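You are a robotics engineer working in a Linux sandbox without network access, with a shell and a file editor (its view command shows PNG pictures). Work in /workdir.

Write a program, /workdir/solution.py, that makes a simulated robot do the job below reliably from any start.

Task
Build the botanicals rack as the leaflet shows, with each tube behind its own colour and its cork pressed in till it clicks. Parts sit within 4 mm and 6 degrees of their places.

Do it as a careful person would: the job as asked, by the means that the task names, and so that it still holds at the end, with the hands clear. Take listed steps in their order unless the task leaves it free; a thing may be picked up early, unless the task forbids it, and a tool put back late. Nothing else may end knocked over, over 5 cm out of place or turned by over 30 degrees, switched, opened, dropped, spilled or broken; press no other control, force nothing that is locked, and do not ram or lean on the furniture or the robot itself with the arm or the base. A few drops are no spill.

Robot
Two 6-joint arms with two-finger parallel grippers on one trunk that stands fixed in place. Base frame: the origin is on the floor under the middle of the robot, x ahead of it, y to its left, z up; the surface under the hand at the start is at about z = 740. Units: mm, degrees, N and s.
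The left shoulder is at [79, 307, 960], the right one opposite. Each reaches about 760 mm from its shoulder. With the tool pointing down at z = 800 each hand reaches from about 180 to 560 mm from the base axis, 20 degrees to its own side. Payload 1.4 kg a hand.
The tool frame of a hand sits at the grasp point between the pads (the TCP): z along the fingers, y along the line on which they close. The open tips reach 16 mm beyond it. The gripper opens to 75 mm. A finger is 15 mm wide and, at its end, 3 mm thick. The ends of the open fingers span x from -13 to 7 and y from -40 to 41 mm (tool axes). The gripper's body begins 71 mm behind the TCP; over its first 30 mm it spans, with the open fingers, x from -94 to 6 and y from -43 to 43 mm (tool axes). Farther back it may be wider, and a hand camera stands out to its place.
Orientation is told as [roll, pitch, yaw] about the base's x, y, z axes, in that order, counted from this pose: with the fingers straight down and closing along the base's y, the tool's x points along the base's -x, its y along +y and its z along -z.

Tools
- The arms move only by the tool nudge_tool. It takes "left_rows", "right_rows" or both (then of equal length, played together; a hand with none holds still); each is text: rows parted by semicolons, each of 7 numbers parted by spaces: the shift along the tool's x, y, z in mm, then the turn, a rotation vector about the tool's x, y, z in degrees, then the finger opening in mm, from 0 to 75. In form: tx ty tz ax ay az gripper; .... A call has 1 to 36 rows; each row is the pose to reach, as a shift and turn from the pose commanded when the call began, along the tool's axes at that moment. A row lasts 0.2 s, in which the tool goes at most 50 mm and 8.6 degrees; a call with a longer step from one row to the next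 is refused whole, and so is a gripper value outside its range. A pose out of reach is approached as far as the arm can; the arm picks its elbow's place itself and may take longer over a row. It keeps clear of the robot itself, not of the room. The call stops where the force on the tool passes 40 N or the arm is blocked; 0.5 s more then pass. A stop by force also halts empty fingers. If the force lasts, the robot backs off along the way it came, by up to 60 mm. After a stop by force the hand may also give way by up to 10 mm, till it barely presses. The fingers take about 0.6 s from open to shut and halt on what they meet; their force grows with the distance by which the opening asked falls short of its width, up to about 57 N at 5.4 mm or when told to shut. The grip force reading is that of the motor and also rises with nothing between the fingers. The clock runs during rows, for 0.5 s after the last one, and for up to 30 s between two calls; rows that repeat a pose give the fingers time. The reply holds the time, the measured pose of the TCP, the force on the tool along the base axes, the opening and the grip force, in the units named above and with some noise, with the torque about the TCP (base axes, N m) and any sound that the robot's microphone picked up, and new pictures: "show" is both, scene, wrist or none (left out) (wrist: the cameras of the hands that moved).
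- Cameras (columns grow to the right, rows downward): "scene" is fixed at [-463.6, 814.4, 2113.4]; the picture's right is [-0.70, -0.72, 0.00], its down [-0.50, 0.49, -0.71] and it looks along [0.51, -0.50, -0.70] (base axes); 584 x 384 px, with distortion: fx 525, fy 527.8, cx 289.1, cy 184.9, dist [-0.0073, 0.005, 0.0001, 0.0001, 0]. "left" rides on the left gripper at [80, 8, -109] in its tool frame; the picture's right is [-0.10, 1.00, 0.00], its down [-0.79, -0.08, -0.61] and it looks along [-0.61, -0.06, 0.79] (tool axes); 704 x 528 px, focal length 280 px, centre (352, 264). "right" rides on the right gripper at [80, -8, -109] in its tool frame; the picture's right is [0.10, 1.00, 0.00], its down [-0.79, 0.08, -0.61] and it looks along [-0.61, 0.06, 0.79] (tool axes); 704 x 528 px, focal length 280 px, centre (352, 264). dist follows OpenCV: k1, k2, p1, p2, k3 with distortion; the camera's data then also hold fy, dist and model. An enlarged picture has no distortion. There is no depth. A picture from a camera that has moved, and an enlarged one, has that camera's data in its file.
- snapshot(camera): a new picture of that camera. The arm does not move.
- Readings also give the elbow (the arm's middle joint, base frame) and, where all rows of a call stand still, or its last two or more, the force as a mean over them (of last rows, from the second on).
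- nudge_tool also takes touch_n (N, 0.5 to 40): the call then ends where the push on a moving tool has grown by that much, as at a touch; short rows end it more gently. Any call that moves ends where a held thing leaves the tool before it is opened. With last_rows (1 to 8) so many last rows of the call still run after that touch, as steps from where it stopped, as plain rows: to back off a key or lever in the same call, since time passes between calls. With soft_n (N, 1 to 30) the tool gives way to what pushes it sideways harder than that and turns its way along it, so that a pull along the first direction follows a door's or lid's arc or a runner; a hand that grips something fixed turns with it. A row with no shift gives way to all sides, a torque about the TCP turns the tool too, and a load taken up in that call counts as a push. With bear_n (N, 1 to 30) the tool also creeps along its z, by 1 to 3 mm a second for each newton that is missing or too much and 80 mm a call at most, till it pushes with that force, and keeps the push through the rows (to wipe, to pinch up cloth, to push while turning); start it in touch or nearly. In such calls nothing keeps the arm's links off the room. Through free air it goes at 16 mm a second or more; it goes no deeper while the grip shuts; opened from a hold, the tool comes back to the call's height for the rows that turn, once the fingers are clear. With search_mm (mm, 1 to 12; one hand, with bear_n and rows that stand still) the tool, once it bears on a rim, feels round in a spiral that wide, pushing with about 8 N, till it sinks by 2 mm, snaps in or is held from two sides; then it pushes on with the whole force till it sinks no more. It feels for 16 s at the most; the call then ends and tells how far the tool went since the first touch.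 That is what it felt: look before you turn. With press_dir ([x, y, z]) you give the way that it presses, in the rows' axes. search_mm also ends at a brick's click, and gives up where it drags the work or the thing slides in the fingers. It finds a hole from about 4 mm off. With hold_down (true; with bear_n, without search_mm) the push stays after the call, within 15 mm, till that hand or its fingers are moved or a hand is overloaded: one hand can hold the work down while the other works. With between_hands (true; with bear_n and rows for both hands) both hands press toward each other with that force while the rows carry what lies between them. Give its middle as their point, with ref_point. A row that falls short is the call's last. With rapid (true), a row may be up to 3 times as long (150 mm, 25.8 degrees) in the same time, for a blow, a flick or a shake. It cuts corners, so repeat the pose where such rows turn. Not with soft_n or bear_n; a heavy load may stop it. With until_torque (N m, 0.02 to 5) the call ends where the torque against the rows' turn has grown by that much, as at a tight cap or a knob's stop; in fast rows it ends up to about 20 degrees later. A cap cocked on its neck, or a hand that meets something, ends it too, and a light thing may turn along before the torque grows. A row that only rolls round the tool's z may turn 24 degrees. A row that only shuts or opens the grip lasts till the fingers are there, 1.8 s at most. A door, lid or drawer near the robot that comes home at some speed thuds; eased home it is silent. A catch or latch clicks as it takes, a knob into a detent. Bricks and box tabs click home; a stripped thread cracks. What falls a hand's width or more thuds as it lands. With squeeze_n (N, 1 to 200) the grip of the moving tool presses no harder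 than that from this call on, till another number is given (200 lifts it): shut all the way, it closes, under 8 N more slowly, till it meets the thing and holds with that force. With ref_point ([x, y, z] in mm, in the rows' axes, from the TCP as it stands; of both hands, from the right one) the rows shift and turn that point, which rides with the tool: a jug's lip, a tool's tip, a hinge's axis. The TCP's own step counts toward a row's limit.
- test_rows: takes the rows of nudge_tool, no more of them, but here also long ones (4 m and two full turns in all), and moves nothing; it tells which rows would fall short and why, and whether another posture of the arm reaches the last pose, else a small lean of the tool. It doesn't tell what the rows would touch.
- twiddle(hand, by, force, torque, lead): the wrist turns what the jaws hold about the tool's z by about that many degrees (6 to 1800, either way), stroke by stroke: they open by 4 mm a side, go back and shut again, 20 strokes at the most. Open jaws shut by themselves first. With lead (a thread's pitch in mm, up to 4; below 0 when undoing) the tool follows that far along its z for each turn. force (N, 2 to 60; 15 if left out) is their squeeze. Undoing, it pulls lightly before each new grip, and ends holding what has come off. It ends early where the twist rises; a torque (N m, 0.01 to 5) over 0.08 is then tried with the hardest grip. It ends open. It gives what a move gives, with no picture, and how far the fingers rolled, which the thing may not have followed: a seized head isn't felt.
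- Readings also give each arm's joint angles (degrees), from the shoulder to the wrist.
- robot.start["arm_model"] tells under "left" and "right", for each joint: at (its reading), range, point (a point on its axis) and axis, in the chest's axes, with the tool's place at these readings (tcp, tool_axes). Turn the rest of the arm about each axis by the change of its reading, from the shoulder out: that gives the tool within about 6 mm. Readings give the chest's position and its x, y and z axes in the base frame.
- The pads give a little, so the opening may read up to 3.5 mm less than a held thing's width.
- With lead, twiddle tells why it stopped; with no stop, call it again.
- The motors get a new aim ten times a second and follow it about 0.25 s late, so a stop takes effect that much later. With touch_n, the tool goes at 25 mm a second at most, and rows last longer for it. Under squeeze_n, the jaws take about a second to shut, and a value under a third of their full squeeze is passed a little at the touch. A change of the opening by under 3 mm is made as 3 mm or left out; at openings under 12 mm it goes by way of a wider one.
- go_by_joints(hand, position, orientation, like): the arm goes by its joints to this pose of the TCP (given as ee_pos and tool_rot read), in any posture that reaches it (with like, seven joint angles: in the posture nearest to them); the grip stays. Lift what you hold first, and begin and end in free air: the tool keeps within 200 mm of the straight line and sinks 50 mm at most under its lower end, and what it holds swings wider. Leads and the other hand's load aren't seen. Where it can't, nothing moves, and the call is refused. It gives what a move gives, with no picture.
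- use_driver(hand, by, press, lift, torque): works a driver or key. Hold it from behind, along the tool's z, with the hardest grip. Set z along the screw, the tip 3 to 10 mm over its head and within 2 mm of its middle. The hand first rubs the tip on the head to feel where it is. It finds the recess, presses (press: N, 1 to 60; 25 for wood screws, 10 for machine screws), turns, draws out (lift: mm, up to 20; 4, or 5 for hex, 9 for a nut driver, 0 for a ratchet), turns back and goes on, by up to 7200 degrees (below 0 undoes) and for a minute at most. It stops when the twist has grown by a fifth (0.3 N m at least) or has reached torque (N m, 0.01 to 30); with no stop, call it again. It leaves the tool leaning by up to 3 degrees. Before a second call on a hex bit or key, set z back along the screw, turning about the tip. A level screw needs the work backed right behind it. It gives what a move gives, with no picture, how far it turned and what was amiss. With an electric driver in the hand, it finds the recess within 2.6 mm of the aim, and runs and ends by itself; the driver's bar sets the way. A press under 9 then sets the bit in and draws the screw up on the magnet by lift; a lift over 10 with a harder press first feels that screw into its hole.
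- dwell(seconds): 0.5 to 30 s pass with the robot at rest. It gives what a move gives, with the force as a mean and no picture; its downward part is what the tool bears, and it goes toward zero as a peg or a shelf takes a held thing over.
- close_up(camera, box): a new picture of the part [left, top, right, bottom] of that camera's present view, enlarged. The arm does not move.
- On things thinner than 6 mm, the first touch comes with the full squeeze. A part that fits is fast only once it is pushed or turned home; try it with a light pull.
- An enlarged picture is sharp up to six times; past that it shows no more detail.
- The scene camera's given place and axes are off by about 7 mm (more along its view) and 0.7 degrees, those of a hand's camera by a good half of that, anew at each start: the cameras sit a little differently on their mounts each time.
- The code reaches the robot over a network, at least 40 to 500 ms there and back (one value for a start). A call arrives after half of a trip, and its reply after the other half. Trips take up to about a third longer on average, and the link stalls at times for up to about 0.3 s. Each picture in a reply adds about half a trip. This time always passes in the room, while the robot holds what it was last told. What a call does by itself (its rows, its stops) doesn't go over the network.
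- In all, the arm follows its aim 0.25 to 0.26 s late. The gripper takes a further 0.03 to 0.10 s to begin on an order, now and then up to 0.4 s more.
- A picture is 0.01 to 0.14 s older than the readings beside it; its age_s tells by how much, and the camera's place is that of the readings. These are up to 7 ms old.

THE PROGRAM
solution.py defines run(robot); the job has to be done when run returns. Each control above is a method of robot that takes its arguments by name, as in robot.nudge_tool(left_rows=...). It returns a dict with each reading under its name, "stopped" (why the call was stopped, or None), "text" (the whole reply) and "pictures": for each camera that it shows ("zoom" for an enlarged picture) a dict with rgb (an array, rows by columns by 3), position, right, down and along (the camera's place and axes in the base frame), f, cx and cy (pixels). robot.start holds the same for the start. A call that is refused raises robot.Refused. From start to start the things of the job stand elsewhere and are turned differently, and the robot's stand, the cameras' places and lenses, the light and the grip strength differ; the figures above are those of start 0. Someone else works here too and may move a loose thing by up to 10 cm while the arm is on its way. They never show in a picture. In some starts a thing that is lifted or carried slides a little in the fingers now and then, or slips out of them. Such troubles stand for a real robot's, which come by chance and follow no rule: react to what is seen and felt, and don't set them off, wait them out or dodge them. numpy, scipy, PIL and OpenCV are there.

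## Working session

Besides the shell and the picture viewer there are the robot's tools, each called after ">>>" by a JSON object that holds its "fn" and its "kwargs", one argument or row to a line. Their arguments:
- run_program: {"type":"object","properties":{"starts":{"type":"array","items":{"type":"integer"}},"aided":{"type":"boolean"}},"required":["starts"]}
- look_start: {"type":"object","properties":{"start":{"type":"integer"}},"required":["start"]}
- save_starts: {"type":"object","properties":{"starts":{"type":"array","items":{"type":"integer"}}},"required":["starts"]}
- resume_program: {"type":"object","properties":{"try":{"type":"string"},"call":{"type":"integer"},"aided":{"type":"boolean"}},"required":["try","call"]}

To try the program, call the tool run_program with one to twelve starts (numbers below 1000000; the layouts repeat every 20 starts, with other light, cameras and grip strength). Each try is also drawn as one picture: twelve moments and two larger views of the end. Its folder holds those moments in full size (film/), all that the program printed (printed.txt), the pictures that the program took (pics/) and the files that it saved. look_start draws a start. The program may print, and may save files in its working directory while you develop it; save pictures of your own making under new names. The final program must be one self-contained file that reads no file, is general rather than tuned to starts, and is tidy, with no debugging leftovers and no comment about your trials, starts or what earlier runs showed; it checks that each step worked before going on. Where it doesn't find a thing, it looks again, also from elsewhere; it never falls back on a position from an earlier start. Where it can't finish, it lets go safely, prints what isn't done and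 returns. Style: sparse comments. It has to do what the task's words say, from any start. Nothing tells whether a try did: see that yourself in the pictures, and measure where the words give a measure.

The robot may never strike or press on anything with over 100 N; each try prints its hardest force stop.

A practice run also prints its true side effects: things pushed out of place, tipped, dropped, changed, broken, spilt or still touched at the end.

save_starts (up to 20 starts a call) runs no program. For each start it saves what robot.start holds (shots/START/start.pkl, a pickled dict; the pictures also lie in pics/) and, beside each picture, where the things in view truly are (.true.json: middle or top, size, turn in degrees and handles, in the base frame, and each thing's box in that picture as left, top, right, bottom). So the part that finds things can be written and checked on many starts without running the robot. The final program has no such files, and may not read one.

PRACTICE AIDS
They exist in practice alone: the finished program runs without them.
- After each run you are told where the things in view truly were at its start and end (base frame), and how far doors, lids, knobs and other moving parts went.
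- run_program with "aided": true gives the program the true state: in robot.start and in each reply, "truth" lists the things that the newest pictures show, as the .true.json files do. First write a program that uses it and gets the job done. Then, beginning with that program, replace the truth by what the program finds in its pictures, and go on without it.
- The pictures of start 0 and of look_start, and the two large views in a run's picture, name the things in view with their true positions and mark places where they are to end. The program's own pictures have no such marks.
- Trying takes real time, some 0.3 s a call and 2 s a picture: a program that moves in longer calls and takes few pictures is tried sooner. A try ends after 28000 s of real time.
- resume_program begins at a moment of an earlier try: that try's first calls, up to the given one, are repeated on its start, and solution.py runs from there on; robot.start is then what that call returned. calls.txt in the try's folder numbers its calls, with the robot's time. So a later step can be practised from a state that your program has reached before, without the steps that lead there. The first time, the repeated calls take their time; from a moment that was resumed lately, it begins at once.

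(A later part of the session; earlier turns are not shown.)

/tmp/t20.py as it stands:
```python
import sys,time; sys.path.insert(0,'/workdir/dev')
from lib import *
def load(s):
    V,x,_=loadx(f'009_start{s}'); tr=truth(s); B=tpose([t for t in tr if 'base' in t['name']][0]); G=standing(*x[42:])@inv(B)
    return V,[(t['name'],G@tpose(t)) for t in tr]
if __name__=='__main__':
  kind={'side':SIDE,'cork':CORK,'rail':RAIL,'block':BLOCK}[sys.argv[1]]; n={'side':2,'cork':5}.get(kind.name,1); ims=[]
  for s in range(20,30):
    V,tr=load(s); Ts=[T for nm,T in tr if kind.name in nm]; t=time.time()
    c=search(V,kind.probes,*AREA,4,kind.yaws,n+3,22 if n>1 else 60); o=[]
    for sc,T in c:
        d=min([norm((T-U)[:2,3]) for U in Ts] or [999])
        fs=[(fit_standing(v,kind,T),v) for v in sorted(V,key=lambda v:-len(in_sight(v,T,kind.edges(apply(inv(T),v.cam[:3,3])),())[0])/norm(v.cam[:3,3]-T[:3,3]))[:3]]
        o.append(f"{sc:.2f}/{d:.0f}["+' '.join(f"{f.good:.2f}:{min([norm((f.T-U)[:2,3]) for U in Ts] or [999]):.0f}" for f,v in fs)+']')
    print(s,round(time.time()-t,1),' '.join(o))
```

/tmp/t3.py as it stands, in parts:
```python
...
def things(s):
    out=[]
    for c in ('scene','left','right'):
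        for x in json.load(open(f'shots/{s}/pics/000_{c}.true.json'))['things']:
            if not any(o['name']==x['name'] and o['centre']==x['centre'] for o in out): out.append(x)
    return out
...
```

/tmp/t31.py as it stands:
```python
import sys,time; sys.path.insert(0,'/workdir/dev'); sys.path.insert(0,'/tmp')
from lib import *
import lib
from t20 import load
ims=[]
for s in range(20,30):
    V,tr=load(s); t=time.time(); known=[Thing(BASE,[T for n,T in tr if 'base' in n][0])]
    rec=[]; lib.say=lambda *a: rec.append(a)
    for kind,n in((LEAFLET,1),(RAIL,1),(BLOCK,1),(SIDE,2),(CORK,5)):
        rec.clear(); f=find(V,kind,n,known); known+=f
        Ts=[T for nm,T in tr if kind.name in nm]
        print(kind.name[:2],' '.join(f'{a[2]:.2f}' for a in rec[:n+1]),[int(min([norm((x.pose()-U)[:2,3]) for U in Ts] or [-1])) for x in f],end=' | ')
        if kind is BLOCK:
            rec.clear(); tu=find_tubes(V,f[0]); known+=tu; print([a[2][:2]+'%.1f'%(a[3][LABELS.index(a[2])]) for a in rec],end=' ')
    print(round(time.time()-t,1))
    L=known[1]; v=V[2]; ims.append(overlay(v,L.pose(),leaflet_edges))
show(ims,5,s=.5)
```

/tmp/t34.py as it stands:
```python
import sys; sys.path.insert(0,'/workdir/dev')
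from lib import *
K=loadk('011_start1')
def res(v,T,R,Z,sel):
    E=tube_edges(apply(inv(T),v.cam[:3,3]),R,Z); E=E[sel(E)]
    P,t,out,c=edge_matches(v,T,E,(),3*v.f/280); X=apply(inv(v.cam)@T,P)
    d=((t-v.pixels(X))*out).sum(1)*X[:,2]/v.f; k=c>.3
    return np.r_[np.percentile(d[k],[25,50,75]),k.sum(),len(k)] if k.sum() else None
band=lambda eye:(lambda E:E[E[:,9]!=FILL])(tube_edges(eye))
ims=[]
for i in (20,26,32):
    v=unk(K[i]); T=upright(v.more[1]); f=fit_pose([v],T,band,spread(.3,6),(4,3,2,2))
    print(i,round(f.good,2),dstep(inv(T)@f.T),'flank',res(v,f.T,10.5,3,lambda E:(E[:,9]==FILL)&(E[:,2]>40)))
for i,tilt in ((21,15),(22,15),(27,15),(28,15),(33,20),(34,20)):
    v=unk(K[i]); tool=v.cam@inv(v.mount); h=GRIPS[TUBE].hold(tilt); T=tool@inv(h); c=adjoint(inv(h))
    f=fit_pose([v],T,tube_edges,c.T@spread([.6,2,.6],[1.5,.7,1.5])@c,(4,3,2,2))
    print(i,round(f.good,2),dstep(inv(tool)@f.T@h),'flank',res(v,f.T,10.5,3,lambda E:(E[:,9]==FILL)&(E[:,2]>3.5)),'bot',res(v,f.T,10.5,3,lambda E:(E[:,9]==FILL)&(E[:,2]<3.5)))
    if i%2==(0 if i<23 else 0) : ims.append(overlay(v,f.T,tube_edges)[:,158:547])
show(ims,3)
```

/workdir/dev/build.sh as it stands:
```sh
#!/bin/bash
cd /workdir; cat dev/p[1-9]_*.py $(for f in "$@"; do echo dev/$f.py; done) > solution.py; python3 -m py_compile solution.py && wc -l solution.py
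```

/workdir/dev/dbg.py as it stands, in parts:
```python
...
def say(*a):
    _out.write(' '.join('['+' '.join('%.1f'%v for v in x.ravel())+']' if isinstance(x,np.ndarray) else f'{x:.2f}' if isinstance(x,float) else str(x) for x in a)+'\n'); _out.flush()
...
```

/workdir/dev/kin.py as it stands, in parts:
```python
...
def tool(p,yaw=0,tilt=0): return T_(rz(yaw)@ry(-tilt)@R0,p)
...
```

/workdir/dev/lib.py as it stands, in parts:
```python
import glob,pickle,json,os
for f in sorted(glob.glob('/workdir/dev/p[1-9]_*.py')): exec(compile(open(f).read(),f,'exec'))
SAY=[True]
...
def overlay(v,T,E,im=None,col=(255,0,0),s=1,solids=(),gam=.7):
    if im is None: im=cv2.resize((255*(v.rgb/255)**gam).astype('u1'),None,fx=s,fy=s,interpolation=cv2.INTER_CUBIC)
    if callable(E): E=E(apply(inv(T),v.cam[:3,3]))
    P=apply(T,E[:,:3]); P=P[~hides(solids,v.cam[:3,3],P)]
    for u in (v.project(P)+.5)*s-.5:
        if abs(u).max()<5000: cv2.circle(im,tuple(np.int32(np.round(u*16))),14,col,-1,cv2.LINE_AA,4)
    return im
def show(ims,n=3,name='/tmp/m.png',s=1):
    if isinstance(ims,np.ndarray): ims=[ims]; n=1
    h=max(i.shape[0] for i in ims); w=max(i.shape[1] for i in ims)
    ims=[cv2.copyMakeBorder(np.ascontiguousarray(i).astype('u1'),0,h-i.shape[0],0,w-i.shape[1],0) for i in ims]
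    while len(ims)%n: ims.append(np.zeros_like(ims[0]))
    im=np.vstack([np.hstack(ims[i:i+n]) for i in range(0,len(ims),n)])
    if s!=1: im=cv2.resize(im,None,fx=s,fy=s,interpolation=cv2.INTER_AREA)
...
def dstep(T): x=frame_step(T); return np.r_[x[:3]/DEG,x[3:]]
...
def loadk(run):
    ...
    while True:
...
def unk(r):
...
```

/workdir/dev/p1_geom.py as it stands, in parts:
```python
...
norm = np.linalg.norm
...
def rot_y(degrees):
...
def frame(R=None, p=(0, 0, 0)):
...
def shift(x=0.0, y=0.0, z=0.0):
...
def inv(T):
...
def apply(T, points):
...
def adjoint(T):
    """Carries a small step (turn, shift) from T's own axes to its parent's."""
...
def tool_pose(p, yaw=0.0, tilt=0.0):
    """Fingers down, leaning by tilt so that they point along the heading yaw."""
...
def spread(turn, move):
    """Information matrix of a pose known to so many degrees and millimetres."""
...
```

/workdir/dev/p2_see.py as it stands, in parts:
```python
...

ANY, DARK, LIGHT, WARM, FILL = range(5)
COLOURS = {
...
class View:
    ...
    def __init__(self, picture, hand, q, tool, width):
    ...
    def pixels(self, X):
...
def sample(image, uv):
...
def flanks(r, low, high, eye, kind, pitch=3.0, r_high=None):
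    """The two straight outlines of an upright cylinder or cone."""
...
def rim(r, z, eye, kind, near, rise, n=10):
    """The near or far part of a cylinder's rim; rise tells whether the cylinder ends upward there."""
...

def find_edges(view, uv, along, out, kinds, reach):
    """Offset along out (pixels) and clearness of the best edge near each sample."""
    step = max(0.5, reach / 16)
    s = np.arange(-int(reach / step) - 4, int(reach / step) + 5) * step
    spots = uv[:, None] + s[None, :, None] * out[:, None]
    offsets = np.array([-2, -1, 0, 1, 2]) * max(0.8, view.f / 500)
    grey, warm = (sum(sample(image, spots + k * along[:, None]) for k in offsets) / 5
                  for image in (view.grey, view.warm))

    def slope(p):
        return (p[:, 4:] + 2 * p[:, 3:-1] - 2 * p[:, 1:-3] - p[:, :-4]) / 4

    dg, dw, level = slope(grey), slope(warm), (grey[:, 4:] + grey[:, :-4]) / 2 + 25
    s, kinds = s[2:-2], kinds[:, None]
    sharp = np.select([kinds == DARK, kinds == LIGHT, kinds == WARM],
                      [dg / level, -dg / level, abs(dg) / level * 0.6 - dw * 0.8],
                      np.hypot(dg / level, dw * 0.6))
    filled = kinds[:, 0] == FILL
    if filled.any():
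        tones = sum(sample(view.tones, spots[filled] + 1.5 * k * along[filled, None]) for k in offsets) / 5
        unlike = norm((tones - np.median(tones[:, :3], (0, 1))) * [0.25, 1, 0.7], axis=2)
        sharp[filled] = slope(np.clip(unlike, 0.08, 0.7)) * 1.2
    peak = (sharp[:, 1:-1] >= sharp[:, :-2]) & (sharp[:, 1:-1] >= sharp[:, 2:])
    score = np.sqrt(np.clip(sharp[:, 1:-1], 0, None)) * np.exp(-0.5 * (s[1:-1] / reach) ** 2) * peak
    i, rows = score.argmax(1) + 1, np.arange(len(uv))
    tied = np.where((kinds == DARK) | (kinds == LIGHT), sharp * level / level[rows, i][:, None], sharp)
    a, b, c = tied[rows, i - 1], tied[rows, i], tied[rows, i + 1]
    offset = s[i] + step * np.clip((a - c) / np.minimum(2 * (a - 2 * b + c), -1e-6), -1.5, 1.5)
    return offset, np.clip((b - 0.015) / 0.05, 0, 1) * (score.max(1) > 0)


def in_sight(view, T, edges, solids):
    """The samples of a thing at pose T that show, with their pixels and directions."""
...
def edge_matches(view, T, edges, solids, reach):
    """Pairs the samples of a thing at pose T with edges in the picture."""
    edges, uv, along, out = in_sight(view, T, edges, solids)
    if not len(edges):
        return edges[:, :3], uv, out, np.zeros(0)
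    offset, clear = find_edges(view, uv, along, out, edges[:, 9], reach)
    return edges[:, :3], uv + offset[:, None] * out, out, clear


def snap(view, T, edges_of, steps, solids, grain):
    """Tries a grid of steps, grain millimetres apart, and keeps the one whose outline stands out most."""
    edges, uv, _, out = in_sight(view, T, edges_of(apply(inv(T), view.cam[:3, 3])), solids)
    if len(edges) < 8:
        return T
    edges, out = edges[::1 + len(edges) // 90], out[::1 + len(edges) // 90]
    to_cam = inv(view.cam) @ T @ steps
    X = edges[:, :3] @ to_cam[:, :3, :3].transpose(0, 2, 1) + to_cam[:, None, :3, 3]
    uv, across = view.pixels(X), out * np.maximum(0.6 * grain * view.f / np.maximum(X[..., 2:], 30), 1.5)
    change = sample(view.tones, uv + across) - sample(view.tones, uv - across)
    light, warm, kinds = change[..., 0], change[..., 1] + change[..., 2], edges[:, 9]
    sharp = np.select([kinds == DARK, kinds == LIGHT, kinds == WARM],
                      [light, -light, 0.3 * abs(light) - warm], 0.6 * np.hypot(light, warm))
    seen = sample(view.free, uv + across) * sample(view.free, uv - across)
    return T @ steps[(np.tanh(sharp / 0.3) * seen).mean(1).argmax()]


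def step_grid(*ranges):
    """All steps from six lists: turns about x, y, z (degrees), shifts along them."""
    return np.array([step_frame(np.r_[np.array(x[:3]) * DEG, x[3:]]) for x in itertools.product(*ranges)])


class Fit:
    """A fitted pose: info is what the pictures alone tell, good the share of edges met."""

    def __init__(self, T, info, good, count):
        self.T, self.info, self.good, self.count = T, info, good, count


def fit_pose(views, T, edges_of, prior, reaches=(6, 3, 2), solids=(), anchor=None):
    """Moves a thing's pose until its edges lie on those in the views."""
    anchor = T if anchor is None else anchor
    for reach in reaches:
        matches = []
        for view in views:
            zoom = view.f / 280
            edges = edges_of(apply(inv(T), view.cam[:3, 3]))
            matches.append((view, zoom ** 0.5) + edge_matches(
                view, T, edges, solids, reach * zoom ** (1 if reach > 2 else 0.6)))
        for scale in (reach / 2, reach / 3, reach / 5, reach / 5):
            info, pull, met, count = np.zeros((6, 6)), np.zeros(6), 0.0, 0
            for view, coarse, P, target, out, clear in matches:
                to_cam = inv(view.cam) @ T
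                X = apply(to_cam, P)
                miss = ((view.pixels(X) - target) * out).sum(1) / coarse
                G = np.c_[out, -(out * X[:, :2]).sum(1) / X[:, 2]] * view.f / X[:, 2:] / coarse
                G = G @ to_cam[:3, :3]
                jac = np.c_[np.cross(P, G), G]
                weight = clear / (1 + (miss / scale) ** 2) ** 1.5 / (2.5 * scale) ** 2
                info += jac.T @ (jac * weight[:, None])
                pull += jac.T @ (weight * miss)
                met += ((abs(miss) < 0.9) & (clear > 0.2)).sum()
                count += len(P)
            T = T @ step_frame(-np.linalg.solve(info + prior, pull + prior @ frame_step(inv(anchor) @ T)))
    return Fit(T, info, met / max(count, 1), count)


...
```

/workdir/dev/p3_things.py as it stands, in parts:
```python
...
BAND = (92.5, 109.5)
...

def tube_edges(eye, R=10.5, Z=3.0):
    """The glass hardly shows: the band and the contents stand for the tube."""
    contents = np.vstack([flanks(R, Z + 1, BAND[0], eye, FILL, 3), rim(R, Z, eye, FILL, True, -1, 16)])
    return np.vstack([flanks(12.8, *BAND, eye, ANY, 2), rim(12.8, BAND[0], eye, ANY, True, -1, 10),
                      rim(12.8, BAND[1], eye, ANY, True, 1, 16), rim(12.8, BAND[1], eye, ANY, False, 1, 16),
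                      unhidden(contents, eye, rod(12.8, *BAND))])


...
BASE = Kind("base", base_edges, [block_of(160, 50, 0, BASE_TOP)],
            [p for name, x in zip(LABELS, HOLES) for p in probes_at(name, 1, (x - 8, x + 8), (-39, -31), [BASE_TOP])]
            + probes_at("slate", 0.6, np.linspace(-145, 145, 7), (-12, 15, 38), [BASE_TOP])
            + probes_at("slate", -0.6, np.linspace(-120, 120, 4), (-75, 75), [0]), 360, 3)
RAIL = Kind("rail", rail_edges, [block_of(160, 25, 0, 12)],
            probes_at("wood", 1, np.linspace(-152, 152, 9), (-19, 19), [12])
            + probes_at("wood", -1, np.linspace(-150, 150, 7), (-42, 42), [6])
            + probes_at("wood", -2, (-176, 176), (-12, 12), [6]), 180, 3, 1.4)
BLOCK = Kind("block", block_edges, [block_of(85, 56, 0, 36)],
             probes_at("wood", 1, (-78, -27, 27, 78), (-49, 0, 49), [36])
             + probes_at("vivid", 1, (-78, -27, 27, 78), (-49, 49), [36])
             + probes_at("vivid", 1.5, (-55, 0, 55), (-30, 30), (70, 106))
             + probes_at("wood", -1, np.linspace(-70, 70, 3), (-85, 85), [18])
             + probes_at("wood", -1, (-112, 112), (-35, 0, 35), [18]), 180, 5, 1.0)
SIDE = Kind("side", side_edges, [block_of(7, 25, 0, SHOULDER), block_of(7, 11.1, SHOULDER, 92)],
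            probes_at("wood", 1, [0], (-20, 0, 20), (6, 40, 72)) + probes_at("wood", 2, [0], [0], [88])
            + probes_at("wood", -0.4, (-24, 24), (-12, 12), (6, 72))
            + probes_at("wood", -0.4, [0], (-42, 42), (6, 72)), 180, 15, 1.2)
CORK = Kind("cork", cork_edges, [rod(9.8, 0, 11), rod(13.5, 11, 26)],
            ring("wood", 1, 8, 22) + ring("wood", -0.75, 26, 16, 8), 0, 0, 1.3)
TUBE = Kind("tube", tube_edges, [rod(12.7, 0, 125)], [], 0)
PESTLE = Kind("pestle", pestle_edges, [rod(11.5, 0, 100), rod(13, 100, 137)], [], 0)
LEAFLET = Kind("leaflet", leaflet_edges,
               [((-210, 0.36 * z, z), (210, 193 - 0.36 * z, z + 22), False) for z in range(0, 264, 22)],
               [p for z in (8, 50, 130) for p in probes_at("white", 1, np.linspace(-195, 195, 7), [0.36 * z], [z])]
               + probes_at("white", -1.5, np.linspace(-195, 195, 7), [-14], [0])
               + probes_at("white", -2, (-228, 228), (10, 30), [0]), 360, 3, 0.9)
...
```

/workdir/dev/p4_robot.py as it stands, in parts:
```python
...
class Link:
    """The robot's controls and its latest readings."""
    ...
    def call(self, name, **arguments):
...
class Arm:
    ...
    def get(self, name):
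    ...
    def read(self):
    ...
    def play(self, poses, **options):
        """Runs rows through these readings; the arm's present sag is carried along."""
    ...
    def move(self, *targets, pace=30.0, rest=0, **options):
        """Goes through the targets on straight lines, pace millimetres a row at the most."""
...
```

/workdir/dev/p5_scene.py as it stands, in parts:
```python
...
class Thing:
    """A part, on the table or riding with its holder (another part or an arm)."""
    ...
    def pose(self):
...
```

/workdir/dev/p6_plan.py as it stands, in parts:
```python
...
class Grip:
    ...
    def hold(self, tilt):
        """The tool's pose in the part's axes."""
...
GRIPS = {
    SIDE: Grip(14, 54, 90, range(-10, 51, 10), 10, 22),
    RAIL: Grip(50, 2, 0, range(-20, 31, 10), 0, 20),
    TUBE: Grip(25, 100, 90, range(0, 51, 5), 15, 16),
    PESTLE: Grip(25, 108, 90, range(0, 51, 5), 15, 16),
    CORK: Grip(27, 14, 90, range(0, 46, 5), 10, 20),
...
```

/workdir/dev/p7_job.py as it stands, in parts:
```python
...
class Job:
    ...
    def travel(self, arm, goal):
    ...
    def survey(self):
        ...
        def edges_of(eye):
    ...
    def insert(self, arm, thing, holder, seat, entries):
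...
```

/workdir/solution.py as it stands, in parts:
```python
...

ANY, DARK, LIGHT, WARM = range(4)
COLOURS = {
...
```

View /tmp/m.png

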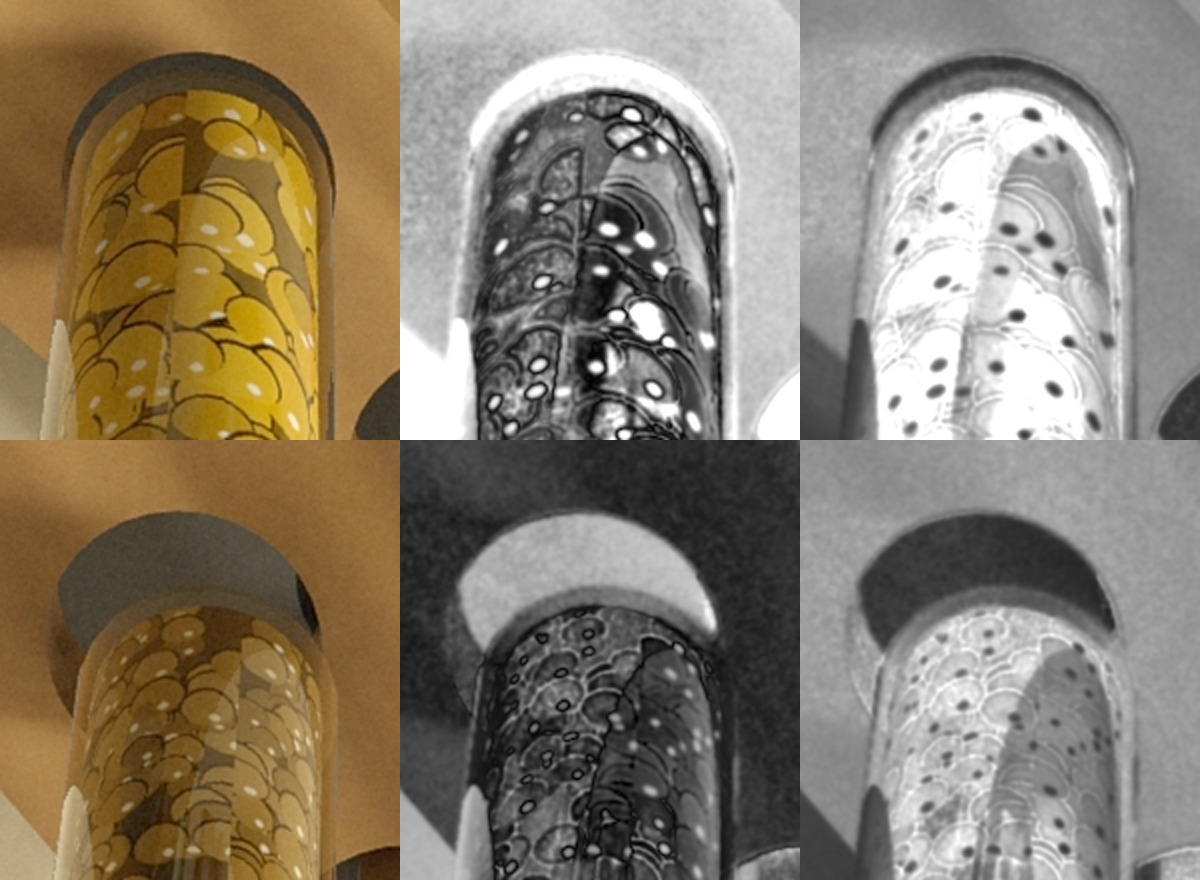

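```bash
cd /workdir; sed -n '165,168p' runs/011_start1/calls.txt | cut -c1-200; tail -2 runs/011_start1/calls.txt | cut -c1-100; python3 - <<'E'
s=open('dev/p2_see.py').read()
s=s.replace("def find_edges(view, uv, along, out, kinds, reach):","def find_edges(view, uv, along, out, kinds, reach, scale):")
s=s.replace('''        tones = sum(sample(view.tones, spots[filled] + 1.5 * k * along[filled, None]) for k in offsets) / 5
        unlike = norm((tones - np.median(tones[:, :3], (0, 1))) * [0.25, 1, 0.7], axis=2)
        sharp[filled] = slope(np.clip(unlike, 0.08, 0.7)) * 1.2
''','''        rises = []
        for wall in (0, 1.7):
            beyond = spots[filled] + wall * (scale[:, None] * out)[filled, None]
            tones = sum(sample(view.tones, beyond + 1.5 * k * along[filled, None]) for k in offsets) / 5
            if not wall:
                inside = np.median(tones[:, :3], (0, 1))
            rises.append(slope(np.maximum(norm((tones - inside) * [0.25, 1, 0.7], axis=2), 0.1)))
        sharp[filled] = rises[0] + 0.6 * np.minimum(rises[1], 2 * rises[0]).clip(0)
''')
s=s.replace('''    offset, clear = find_edges(view, uv, along, out, edges[:, 9], reach)''','''    scale = view.f / apply(inv(view.cam) @ T, edges[:, :3])[:, 2]
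    offset, clear = find_edges(view, uv, along, out, edges[:, 9], reach, scale)''')
open('dev/p2_see.py','w').write(s)
E
sed -i 's/10\.5,3,/10.9,2,/g; s/>3.5/>2.5/; s/<3.5/<2.5/' /tmp/t34.py; sed -i 's/R=10.5, Z=3.0/R=10.9, Z=2.0/' dev/p3_things.py; python3 /tmp/t34.py
cat >> dev/dbg.py <<'E'
_K={k.name:k for k in(BASE,RAIL,BLOCK,SIDE,CORK,TUBE,PESTLE,LEAFLET)}
def _state(o,job):
    def enc(v):
        if isinstance(v,Kind): return ('K',v.name)
        if isinstance(v,Thing): return ('T',job.things.index(v)) if v in job.things else None
        if isinstance(v,Arm): return ('A',job.arms.index(v))
        return v
    return {k:enc(v) for k,v in o.__dict__.items() if k not in('link','calibration','chain','chains','arms','things')}
def ck(job,tag=''):
    st={k:v for k,v in _start[0].items() if k!='pictures'}; st['pictures']={c:{k:v for k,v in p.items() if k!='rgb'} for c,p in _start[0]['pictures'].items()}
    _pk.dump((st,job.link.reply|{'pictures':None},_state(job,job),_state(job.calibration,job),[_state(a,job) for a in job.arms],[_state(t,job) for t in job.things],_n[0]),open('ck%d.pkl'%_n[0],'wb')); say('CK',_n[0],tag)
_start=[None]; _li=Link.__init__
def _init(self,robot):
    if _start[0] is None: _start[0]=robot.start
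    _li(self,robot)
Link.__init__=_init
def restore(robot,path):
    st,reply,J,C,A,T,n=_pk.load(open(path,'rb')); now=robot.start; _n[0]=n
    class R: start=st
    job=Job(R); job.link.robot=robot; job.link.reply=now if 'left_ee_pos' in now else reply
    job.things=[Thing(BASE,np.eye(4)) for _ in T]
    def dec(v):
        if isinstance(v,tuple) and len(v)==2 and isinstance(v[0],str): return _K[v[1]] if v[0]=='K' else job.things[v[1]] if v[0]=='T' else job.arms[v[1]]
        return v
    for o,d in [(job,J),(job.calibration,C),*zip(job.arms,A),*zip(job.things,T)]: o.__dict__.update({k:dec(v) for k,v in d.items()})
    return job
E
```

```text
165 216.2 s nudge_tool
166 219.2 s nudge_tool
167 236.1 s nudge_tool
168 238.8 s nudge_tool
315 520.9 s nudge_tool
316 521.1 s snapshot
20 0.77 [-0.02  0.07  0.   -0.32 -0.54  0.25] flank [-0.31  0.    0.28 32.   32.  ]
26 0.79 [ 0.04  0.   -0.    0.03 -1.15  0.53] flank [ 0.2   0.28  0.33 32.   32.  ]
32 0.89 [-0.01  0.01 -0.    0.03 -1.72  0.95] flank [-0.33  0.18  0.58 32.   32.  ]
21 0.82 [-0.15  0.32 -0.01 -1.29  0.94 -0.95] flank [-0.31 -0.04  0.07 56.   56.  ] bot [-0.52 -0.08  0.22 15.   15.  ]
22 0.77 [ 0.17 -0.68 -0.05 -0.52  0.1   0.02] flank [-0.24 -0.08  0.27 51.   51.  ] bot [-0.08  0.04  0.16 15.   15.  ]
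27 0.84 [-0.17  0.7   0.02 -0.58  0.49  0.24] flank [-0.38 -0.08  0.23 56.   56.  ] bot [-0.5  -0.31 -0.09 15.   15.  ]
28 0.86 [-0.04 -0.11 -0.    0.18  0.26 -0.56] flank [ 0.01  0.14  0.25 50.   50.  ] bot [-0.49 -0.09 -0.01 15.   15.  ]
33 0.49 [-0.32 -1.8   0.09  0.7   0.29  0.77] flank [-1.57 -0.46 -0.03 48.   56.  ] bot [-1.17 -0.93 -0.48 10.   15.  ]
34 0.52 [-0.39 -0.25  0.12 -0.1   0.34 -0.4 ] flank [-0.11  0.09  0.28 42.   43.  ] bot [-0.97 -0.74 -0.36 14.   15.  ]
```

View /tmp/m.png

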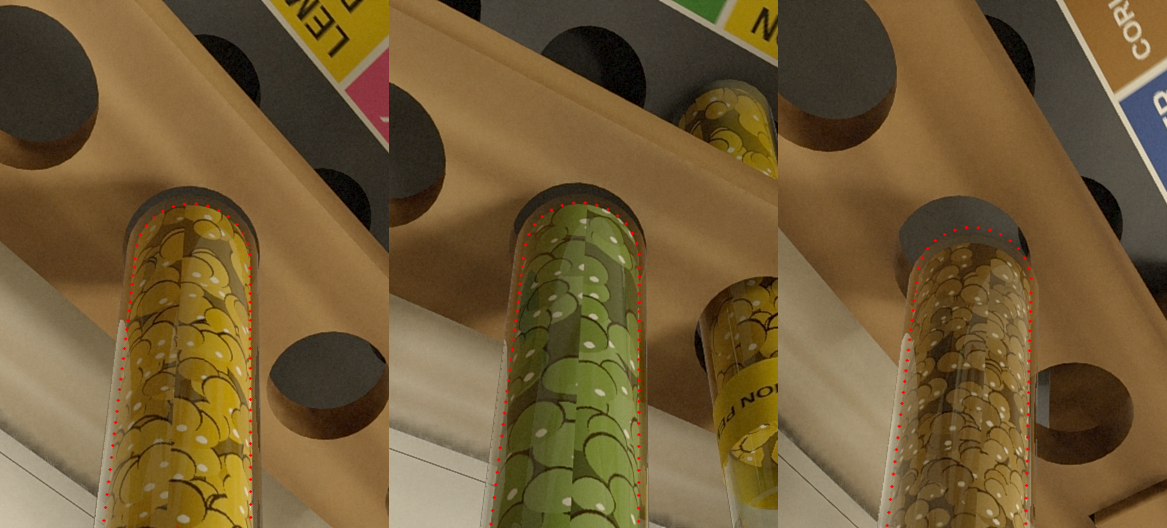

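```bash
cd /workdir; cat > /tmp/t35.py <<'E'
import sys; sys.path.insert(0,'/workdir/dev')
from lib import *
K=loadk('011_start1')
for i,tilt in ((34,20),(33,20),(28,15)):
    v=unk(K[i]); tool=v.cam@inv(v.mount); h=GRIPS[TUBE].hold(tilt); T=tool@inv(h); c=adjoint(inv(h))
    for a in (-2,-1,0,1,2,3):
        T1=tool@frame(rot_y(a))@inv(h)
        E=tube_edges(apply(inv(T1),v.cam[:3,3])); E=E[(E[:,9]==FILL)]
        P,t,out,cl=edge_matches(v,T1,E,(),4*v.f/280); X=apply(inv(v.cam)@T1,P); d=((t-v.pixels(X))*out).sum(1)*X[:,2]/v.f; k=P[:,2]<2.5
        f=fit_pose([v],T1,tube_edges,c.T@spread([.6,4,.6],[1.5,.7,1.5])@c,(4,3,2,2),(),T)
        print(i,a,d[k][2:-2:2].round(1),cl[k][2:-2:2].round(1),round(f.good,2),dstep(inv(tool)@f.T@h))
E
python3 /tmp/t35.py
```

```text
34 -2 [ 0.5 -0.8  0.5  0.1 -0.2  1.2] [0.6 1.  1.  1.  1.  1. ] 0.45 [-0.3  -0.82  0.08 -0.05  0.4  -0.19]
34 -1 [ 0.2 -0.7 -1.4 -1.7 -1.8  0.1] [1. 1. 1. 1. 1. 1.] 0.24 [-0.04 -0.84  0.02 -0.13 -0.02  0.01]
34 0 [ 0.8 -0.8 -1.6 -1.8 -1.8 -1.1] [1. 1. 1. 1. 1. 1.] 0.52 [-0.4  -0.51  0.12 -0.09  0.32 -0.52]
34 1 [ 0.1 -2.6 -1.7  0.1  0.3 -2.4] [1.  0.7 0.  0.  0.  0.8] 0.55 [-0.36  0.    0.1   0.05  0.43 -0.24]
34 2 [-0.9  0.8  1.2  1.9  0.8  1.5] [0.4 0.4 0.6 0.2 0.  0. ] 0.48 [-0.35  1.53  0.09  0.15  0.48  0.47]
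34 3 [-0.5 -0.8 -0.6 -0.   0.7  1.8] [0.2 0.6 0.8 0.3 0.2 0.7] 0.4 [-0.18  1.84  0.02  0.22  0.56  0.32]
33 -2 [ 0.3  0.2  0.4  0.9 -0.1  0.8] [0.3 1.  1.  1.  1.  0.1] 0.53 [-0.33 -1.97  0.1   0.76  0.29  0.7 ]
33 -1 [-0.1 -1.3 -1.3 -0.9 -1.8 -0.8] [0.6 1.  1.  1.  1.  0.3] 0.49 [-0.32 -1.95  0.1   0.75  0.28  0.73]
33 0 [-1.2 -3.1 -2.9 -2.6 -3.3 -2.3] [0.9 0.  1.  1.  0.  0.4] 0.51 [-0.32 -1.93  0.1   0.76  0.28  0.72]
33 1 [2.6 2.4 2.4 2.7 2.6 2.8] [0.  0.2 0.3 0.2 0.2 0.2] 0.52 [-0.36 -1.93  0.11  0.73  0.28  0.76]
33 2 [1.2 0.7 0.5 0.8 0.8 1.5] [0.3 0.1 0.4 0.3 0.2 0.5] 0.54 [-0.51  1.4   0.15  0.84  0.45  0.63]
33 3 [-0.4 -1.  -1.4 -1.  -0.9  0.1] [0.4 0.2 0.5 0.4 0.2 0.6] 0.54 [-0.51  1.39  0.15  0.85  0.46  0.64]
28 -2 [ 0.2 -1.1  1.7 -0.9 -1.8 -0.7] [1.  1.  1.  0.8 1.  0.7] 0.62 [-0.27 -0.98  0.07 -0.06  0.01 -0.46]
28 -1 [ 0.6 -0.  -0.2  1.6  1.2  0.8] [1. 1. 1. 1. 1. 1.] 0.85 [-0.04 -0.13 -0.    0.2   0.26 -0.56]
28 0 [ 0.2  0.1 -0.1 -0.3 -0.3 -0.4] [1. 1. 1. 1. 1. 1.] 0.85 [-0.04 -0.13 -0.    0.21  0.26 -0.56]
28 1 [-1.  -1.5 -2.  -2.1 -2.3 -1.5] [1. 1. 1. 1. 1. 1.] 0.85 [-0.04 -0.13 -0.    0.21  0.26 -0.55]
28 2 [-3.  -0.3 -2.2 -0.2  0.2 -2.9] [1.  0.6 0.9 0.3 0.6 1. ] 0.62 [ 0.05  1.42 -0.03 -0.04  0.37  0.53]
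28 3 [-1.2 -2.  -2.3 -2.1 -1.5 -2.2] [0.5 0.7 0.6 0.7 0.6 0.2] 0.62 [ 0.05  1.43 -0.03 -0.04  0.37  0.54]
```

```bash
cd /workdir; python3 - <<'E'
s=open('dev/p2_see.py').read()
s=s.replace("sharp[filled] = rises[0] + 0.6 * np.minimum(rises[1], 2 * rises[0]).clip(0)","sharp[filled] = 0.35 * rises[0] + 0.25 * np.minimum(rises[1], 2 * rises[0]).clip(0)")
s=s.replace('''    def __init__(self, T, info, good, count):
        self.T, self.info, self.good, self.count = T, info, good, count''','''    def __init__(self, T, info, good, count, strength):
        self.T, self.info, self.good, self.count, self.strength = T, info, good, count, strength''')
s=s.replace("info, pull, met, count = np.zeros((6, 6)), np.zeros(6), 0.0, 0","info, pull, met, count, strength = np.zeros((6, 6)), np.zeros(6), 0.0, 0, 0.0")
s=s.replace('''                count += len(P)
''','''                count += len(P)
                strength += clear @ np.exp(-miss ** 2)
''')
s=s.replace("return Fit(T, info, met / max(count, 1), count)","return Fit(T, info, met / max(count, 1), count, strength / max(count, 1))")
open('dev/p2_see.py','w').write(s)
s=open('dev/p3_things.py').read()
s=s.replace("flanks(R, Z + 1, BAND[0], eye, FILL, 3), rim(R, Z, eye, FILL, True, -1, 16)","flanks(R, Z + 1, BAND[0], eye, FILL, 9), rim(R, Z, eye, FILL, True, -1, 26)")
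open('dev/p3_things.py','w').write(s)
E
cat > /tmp/t35.py <<'E'
import sys; sys.path.insert(0,'/workdir/dev')
from lib import *
K=loadk('011_start1')
for i,tilt in ((33,20),(34,20),(27,15),(28,15),(21,15),(22,15)):
    v=unk(K[i]); tool=v.cam@inv(v.mount); h=GRIPS[TUBE].hold(tilt); T=tool@inv(h); c=adjoint(inv(h)); o=[]
    for a in (-3,-1.5,0,1.5,3):
        T1=tool@frame(rot_y(a))@inv(h)
        f=fit_pose([v],T1,tube_edges,c.T@spread([.6,4,.6],[1.5,.7,1.5])@c,(3,2,2),(),T)
        o.append((f.strength,f.good,dstep(inv(tool)@f.T@h),(inv(T)@f.T)[:3,3]))
    print(i,[(round(x[0],2),round(x[3][1],1)) for x in o],*max(o,key=lambda x:x[0])[1:])
E
python3 /tmp/t35.py | sed 's/np.float64//g'
```

```text
33 [((0.21), (3.9)), ((0.3), (3.9)), ((0.29), (3.1)), ((0.35), (-2.1)), ((0.36), (-2.0))] 0.6 [-0.09  0.72  0.02  0.83  0.22  0.56] [-0.41 -2.05 -0.87]
34 [((0.04), (5.2)), ((0.18), (3.6)), ((0.04), (2.2)), ((0.04), (-2.4)), ((0.14), (-4.8))] 0.4473684210526316 [-0.29 -1.75  0.09 -0.12  0.27 -0.  ] [-0.89  3.63  0.27]
27 [((0.44), (1.5)), ((0.45), (1.5)), ((0.54), (-0.6)), ((0.54), (-0.6)), ((0.55), (-0.7))] 0.7536231884057971 [-0.2   0.7   0.04 -0.67  0.17  0.3 ] [-0.58 -0.68 -0.16]
28 [((0.07), (6.1)), ((0.14), (2.1)), ((0.28), (0.1)), ((0.15), (-1.7)), ((0.11), (-3.4))] 0.6 [-0.11 -0.1   0.02  0.05  0.16 -0.07] [-0.39  0.13  0.07]
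21 [((0.47), (4.1)), ((0.51), (0.7)), ((0.51), (0.8)), ((0.28), (0.5)), ((0.22), (-2.9))] 0.6323529411764706 [-0.21 -0.21  0.03 -0.55  0.43 -0.74] [-0.86  0.76  0.87]
22 [((0.15), (5.0)), ((0.42), (2.0)), ((0.42), (2.0)), ((0.06), (0.3)), ((0.42), (2.0))] 0.6829268292682927 [-0.   -0.97  0.   -0.1  -0.03 -0.02] [0.02 2.04 0.13]
```

```bash
cd /workdir; cat > /tmp/t36.py <<'E'
import sys; sys.path.insert(0,'/workdir/dev')
from lib import *
K=loadk('011_start1'); ims=[]
for i,tilt,a in ((34,20,-1.8),(28,15,0),(22,15,-1)):
    v=unk(K[i]); tool=v.cam@inv(v.mount); h=GRIPS[TUBE].hold(tilt); T=tool@frame(rot_y(a))@inv(h)
    eye=apply(inv(T),v.cam[:3,3]); E=rim(10.9,2,eye,FILL,True,-1,60); E,uv,al,out=in_sight(v,T,E,())
    sc=v.f/apply(inv(v.cam)@T,E[:,:3])[:,2]; s=np.arange(-6,7,.1)
    sp=uv[:,None]+(s[None,:]*sc[:,None])[...,None]*out[:,None]
    rgb=sample(v.rgb,sp); ims.append(cv2.resize(np.clip(255*(rgb/180)**.7,0,255),None,fx=4,fy=5))
    t=sample(v.tones,sp); n=len(t); print(i); print(t[n//3:2*n//3].mean(0)[30:110:4].T)
show(ims,3)
E
python3 /tmp/t36.py
```

```text
34
[[3.46 3.5  3.47 3.4  3.33 3.38 3.42 3.44 3.54 3.58 3.56 3.53 3.52 3.54 3.56 3.58 3.59 3.61 3.62 3.63]
 [0.49 0.48 0.49 0.5  0.5  0.49 0.46 0.38 0.28 0.24 0.24 0.22 0.19 0.16 0.14 0.13 0.13 0.12 0.13 0.13]
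 [1.06 1.03 1.07 1.1  1.11 1.01 0.92 0.77 0.59 0.52 0.51 0.46 0.38 0.32 0.29 0.29 0.28 0.28 0.28 0.27]]
28
[[ 4.04  3.91  3.85  3.76  3.89  4.01  3.99  3.47  3.21  3.23  3.2   3.09  2.93  2.92  2.92  3.18  3.91  4.32  4.32  4.31]
 [-0.   -0.    0.    0.   -0.01 -0.01  0.05  0.2   0.32  0.32  0.32  0.27  0.19  0.15  0.19  0.29  0.34  0.34  0.35  0.35]
 [ 1.04  1.18  1.26  1.37  1.27  1.15  0.93  0.86  0.71  0.65  0.64  0.52  0.4   0.38  0.43  0.57  0.64  0.63  0.67  0.68]]
22
[[3.79 3.87 4.14 4.08 4.   3.98 3.98 3.64 3.43 3.44 3.41 3.35 3.26 3.24 3.27 3.61 4.09 4.24 4.25 4.27]
 [0.45 0.42 0.35 0.38 0.41 0.42 0.4  0.39 0.32 0.28 0.3  0.27 0.2  0.16 0.21 0.31 0.37 0.4  0.4  0.4 ]
 [1.6  1.49 1.36 1.6  1.76 1.8  1.48 1.16 0.67 0.57 0.58 0.53 0.39 0.32 0.39 0.54 0.63 0.71 0.74 0.73]]
```

View /tmp/m.png

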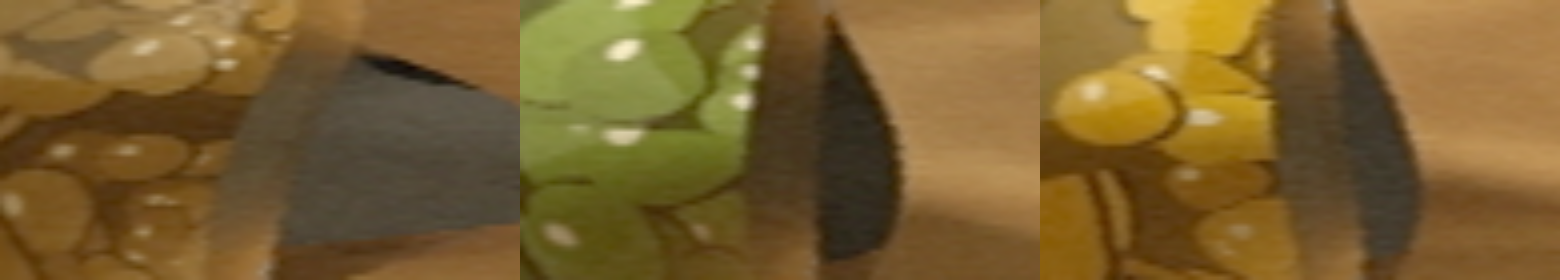

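```bash
cd /workdir; python3 - <<'E'
s=open('dev/p2_see.py').read()
s=s.replace("ANY, DARK, LIGHT, WARM, FILL = range(5)","ANY, DARK, LIGHT, WARM = range(4)")
a=s.index("    filled = kinds[:, 0] == FILL"); b=s.index("    peak = (sharp")
s=s[:a]+s[b:]
s=s.replace("def find_edges(view, uv, along, out, kinds, reach, scale):","def find_edges(view, uv, along, out, kinds, reach):")
s=s.replace('''    scale = view.f / apply(inv(view.cam) @ T, edges[:, :3])[:, 2]
    offset, clear = find_edges(view, uv, along, out, edges[:, 9], reach, scale)''','''    offset, clear = find_edges(view, uv, along, out, edges[:, 9], reach)''')
a=s.index("def snap("); b=s.index("def step_grid")
s=s[:a]+'''def snap(views, T, edges_of, steps, solids, grain):
    """Tries a grid of steps, grain millimetres apart, and keeps the one whose outline stands out most."""
    score = -1e-3 * norm(steps - np.eye(4), axis=(1, 2))
    for view in views:
        edges, uv, _, out = in_sight(view, T, edges_of(apply(inv(T), view.cam[:3, 3])), solids)
        if len(edges) < 8:
            continue
        edges, out = edges[::1 + len(edges) // 120], out[::1 + len(edges) // 120]
        to_cam = inv(view.cam) @ T @ steps
        X = edges[:, :3] @ to_cam[:, :3, :3].transpose(0, 2, 1) + to_cam[:, None, :3, 3]
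        uv, across = view.pixels(X), out * np.maximum(0.6 * grain * view.f / np.maximum(X[..., 2:], 30), 1.5)
        change = sample(view.tones, uv + across) - sample(view.tones, uv - across)
        light, warm, kinds = change[..., 0], change[..., 1] + change[..., 2], edges[:, 9]
        sharp = np.select([kinds == DARK, kinds == LIGHT, kinds == WARM],
                          [light, -light, 0.3 * abs(light) - warm], 0.4 * norm(change, axis=-1))
        seen = sample(view.free, uv + across) * sample(view.free, uv - across)
        score += (np.tanh(sharp / 0.3) * seen).sum(1)
    return T @ steps[score.argmax()]


'''+s[b:]
open('dev/p2_see.py','w').write(s)
s=open('dev/p3_things.py').read()
s=s.replace("FILL","ANY").replace("snap(view, T,","snap([view], T,")
open('dev/p3_things.py','w').write(s)
E
cat > /tmp/t35.py <<'E'
import sys; sys.path.insert(0,'/workdir/dev')
from lib import *
K=loadk('011_start1'); ims=[]
SW=shift(z=100)@step_grid(np.arange(-5,5.1,.2),np.arange(-1.4,1.5,.2),[0],[0],[0],[0])@shift(z=-100)
for i,tilt in ((33,20),(27,15),(21,15)):
    v,z=unk(K[i]),unk(K[i+1]); h=GRIPS[TUBE].hold(tilt); T=inv(h); c=adjoint(inv(h))
    for w in (v,z): w.cam=w.mount
    T1=snap([z],T,tube_edges,SW,(),.7)
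    f=fit_pose([v,z],T1,tube_edges,c.T@spread([.6,4,.6],[1.5,.7,1.5])@c,(2,2),(),T)
    T2=snap([v],T,tube_edges,SW,(),.7)
    print(i,(inv(T)@T1)[:3,3],(inv(T)@T2)[:3,3],round(f.good,2),dstep(f.T@h),(inv(T)@f.T)[:3,3]); ims.append(overlay(z,f.T,tube_edges)[100:400,200:500])
show(ims,3,s=1.5)
E
python3 /tmp/t35.py; python3 /tmp/t31.py | cut -c1-60,110-220 | head -4
```

```text
33 [-1.4   3.84  0.08] [-2.44  3.49  0.09] 0.8 [-0.59 -2.44  0.21  0.94  0.12  0.32] [-1.37  4.12 -0.28]
27 [ 0.35 -3.84  0.07] [-1.05 -0.35  0.01] 0.58 [ 0.14  1.96 -0.05 -0.26  0.27 -0.5 ] [ 0.03 -3.83  0.47]
21 [0.35 2.44 0.03] [-1.4   1.4   0.02] 0.81 [ 0.34 -0.85 -0.11 -0.29  0.38 -0.82] [0.34 1.77 0.95]
le 1.37 1.11 [-1] | ra 1.85 1.29 [1] | bl 1.47 0.70 [-1] | [.5'] si 1.66 1.65 0.97 [3, 1] | co 1.77 1.73 1.73 1.72 1.52 1.14 [2, 1, 3, 1, 3] | 3.5
le 1.37 1.06 [92] | ra 1.84 1.27 [0] | bl 1.31 [-1] | ['pi1.si 1.66 1.53 0.98 [1, 0] | co 1.81 1.77 1.74 1.72 1.58 1.25 [1, 4, 2, 0, 0] | 3.2
le 1.39 1.12 [-1] | ra 1.78 1.26 [1] | bl 1.43 0.60 [-1] | [0.4'] si 1.56 1.39 0.89 [2, 0] | co 1.72 1.69 1.67 1.67 1.65 1.09 [3, 4, 2, 2, 2] | 3.3
le 1.36 0.79 [-1] | ra 1.81 1.26 [0] | bl 1.29 [3] | ['pi1.0i 1.58 1.45 1.11 [3, 1] | co 1.84 1.81 1.79 1.76 1.75 1.16 [2, 3, 2, 2, 1] | 3.2
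```

```bash
cd /workdir; cat > dev/x8.py <<'E'
def run(robot):
    job=Job(robot); job.survey(); B=job.base; arm=job.arms[1]
    P=B.pose()@shift(0,0,24); T=tool_pose(P[:3,3]+[0,0,110],35,15); job.travel(arm,T)
    B0=B.pose(); ref=[None]
    def look(tag):
        before=arm.read(); v=arm.look(); f=fit_pose([v],B0,base_edges,spread(3,10),(8,5,3,2,2))
        tool=inv(f.T)@v.cam@inv(v.mount); est=inv(B0)@v.cam@inv(v.mount)
        if ref[0] is None: ref[0]=tool@inv(est)
        say('RES',tag,'drift',dstep(inv(before)@v.tool),'unseen',dstep(inv(ref[0]@est)@tool),'F',arm.get('contact_force'))
    look('start')
    for d in ((0,4,0),(0,-4,0),(4,0,0),(-4,0,0),(0,0,-4),(0,0,4),(0,10,0),(0,-10,0),(0,0,-20),(0,0,20)):
        A=arm.read(); arm.play([A@shift(*d)]); say('RES cmd',d,dstep(inv(A)@arm.read())); look('a')
        if d in((0,4,0),(0,0,-4),(4,0,0)): job.link.call('dwell',seconds=1.0); say('RES dwell',dstep(inv(A)@arm.read())); look('b')
    for pace in (3,8):
      for sg in (-1,1,-1,1):
        A=arm.pose(); arm.move(shift(z=sg*30)@A,pace=pace); say('RES vert',pace,sg,(arm.pose()-A)[:3,3],'F',arm.get('contact_force'))
E
dev/build.sh dbg x8
```

```text
1401 solution.py
```

>>> {"fn": "run_program", "kwargs": {
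  "starts": [1,4]
}}

```text
start 1: the program ran to its end; ended at 88 s after 62 calls; force stops 0; side effects: none; picture: runs/012_start1/film.png
truly, at the start (base frame, mm): slate rack base middle [406.0, -49.0, 752.0], turned -96.0 degrees; rack side middle [323.0, 171.0, 786.0], turned -79.0 degrees; rack side middle [325.0, 299.0, 786.0], turned -63.0 degrees; holed rail middle [278.0, -20.0, 746.0], turned -92.0 degrees; juniper tube middle [459.0, -361.0, 807.0], turned -102.0 degrees; coriander tube middle [412.0, -295.0, 807.0], turned -102.0 degrees; pink pepper tube middle [448.0, -415.0, 807.0], turned -102.0 degrees; lemon peel tube middle [389.0, -402.0, 807.0], turned -102.0 degrees; cardamom tube middle [401.0, -348.0, 807.0], turned -102.0 degrees; pestle middle [471.0, -307.0, 813.0], turned -102.0 degrees; cork middle [421.0, 175.0, 753.0], turned -99.0 degrees; cork middle [344.0, 225.0, 753.0], turned -81.0 degrees; cork middle [487.0, 331.0, 753.0], turned 104.0 degrees; cork middle [470.0, 166.0, 753.0], turned -98.0 degrees; cork middle [559.0, 265.0, 753.0], turned -75.0 degrees; leaflet middle [633.0, 15.0, 873.0], turned -94.0 degrees
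truly, at the end (base frame, mm): slate rack base middle [406.0, -49.0, 752.0], turned -96.0 degrees; rack side middle [323.0, 171.0, 786.0], turned -79.0 degrees; rack side middle [325.0, 299.0, 786.0], turned -63.0 degrees; holed rail middle [278.0, -20.0, 746.0], turned -92.0 degrees; juniper tube middle [459.0, -361.0, 807.0], turned -102.0 degrees; coriander tube middle [412.0, -295.0, 807.0], turned -102.0 degrees; pink pepper tube middle [448.0, -415.0, 807.0], turned -102.0 degrees; lemon peel tube middle [389.0, -402.0, 807.0], turned -102.0 degrees; cardamom tube middle [401.0, -348.0, 807.0], turned -102.0 degrees; pestle middle [471.0, -307.0, 813.0], turned -102.0 degrees; cork middle [421.0, 175.0, 753.0], turned -99.0 degrees; cork middle [344.0, 225.0, 753.0], turned -81.0 degrees; cork middle [487.0, 331.0, 753.0], turned 104.0 degrees; cork middle [470.0, 166.0, 753.0], turned -98.0 degrees; cork middle [559.0, 265.0, 753.0], turned -75.0 degrees; leaflet middle [633.0, 15.0, 873.0], turned -94.0 degrees

start 4: the program ran to its end; ended at 100 s after 62 calls; force stops 0; side effects: none; picture: runs/012_start4/film.png
truly, at the start (base frame, mm): slate rack base middle [413.0, -100.0, 752.0], turned -70.0 degrees; rack side middle [350.0, 120.0, 786.0], turned -130.0 degrees; rack side middle [267.0, 159.0, 786.0], turned -104.0 degrees; holed rail middle [259.0, -154.0, 746.0], turned -89.0 degrees; juniper tube middle [453.0, -392.0, 807.0], turned -83.0 degrees; coriander tube middle [387.0, -345.0, 807.0], turned -83.0 degrees; pink pepper tube middle [460.0, -446.0, 807.0], turned -83.0 degrees; lemon peel tube middle [401.0, -454.0, 807.0], turned -83.0 degrees; cardamom tube middle [394.0, -399.0, 807.0], turned -83.0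 degrees; pestle middle [447.0, -337.0, 813.0], turned -83.0 degrees; cork middle [525.0, 171.0, 753.0], turned -64.0 degrees; cork middle [332.0, 186.0, 753.0], turned -61.0 degrees; cork middle [381.0, 281.0, 753.0], turned -88.0 degrees; cork middle [432.0, 207.0, 753.0], turned -101.0 degrees; cork middle [480.0, 277.0, 753.0], turned 9.0 degrees; filling block middle [424.0, -395.0, 758.0], turned -83.0 degrees
truly, at the end (base frame, mm): slate rack base middle [413.0, -100.0, 752.0], turned -70.0 degrees; rack side middle [350.0, 120.0, 786.0], turned -130.0 degrees; rack side middle [267.0, 159.0, 786.0], turned -104.0 degrees; holed rail middle [259.0, -154.0, 746.0], turned -89.0 degrees; juniper tube middle [453.0, -392.0, 807.0], turned -83.0 degrees; coriander tube middle [387.0, -345.0, 807.0], turned -83.0 degrees; pink pepper tube middle [460.0, -446.0, 807.0], turned -83.0 degrees; lemon peel tube middle [401.0, -454.0, 807.0], turned -83.0 degrees; cardamom tube middle [394.0, -399.0, 807.0], turned -83.0 degrees; pestle middle [447.0, -337.0, 813.0], turned -83.0 degrees; cork middle [525.0, 171.0, 753.0], turned -64.0 degrees; cork middle [332.0, 186.0, 753.0], turned -61.0 degrees; cork middle [381.0, 281.0, 753.0], turned -88.0 degrees; cork middle [432.0, 207.0, 753.0], turned -101.0 degrees; cork middle [480.0, 277.0, 753.0], turned 9.0 degrees; leaflet middle [676.0, -25.0, 873.0], turned -85.0 degrees
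```

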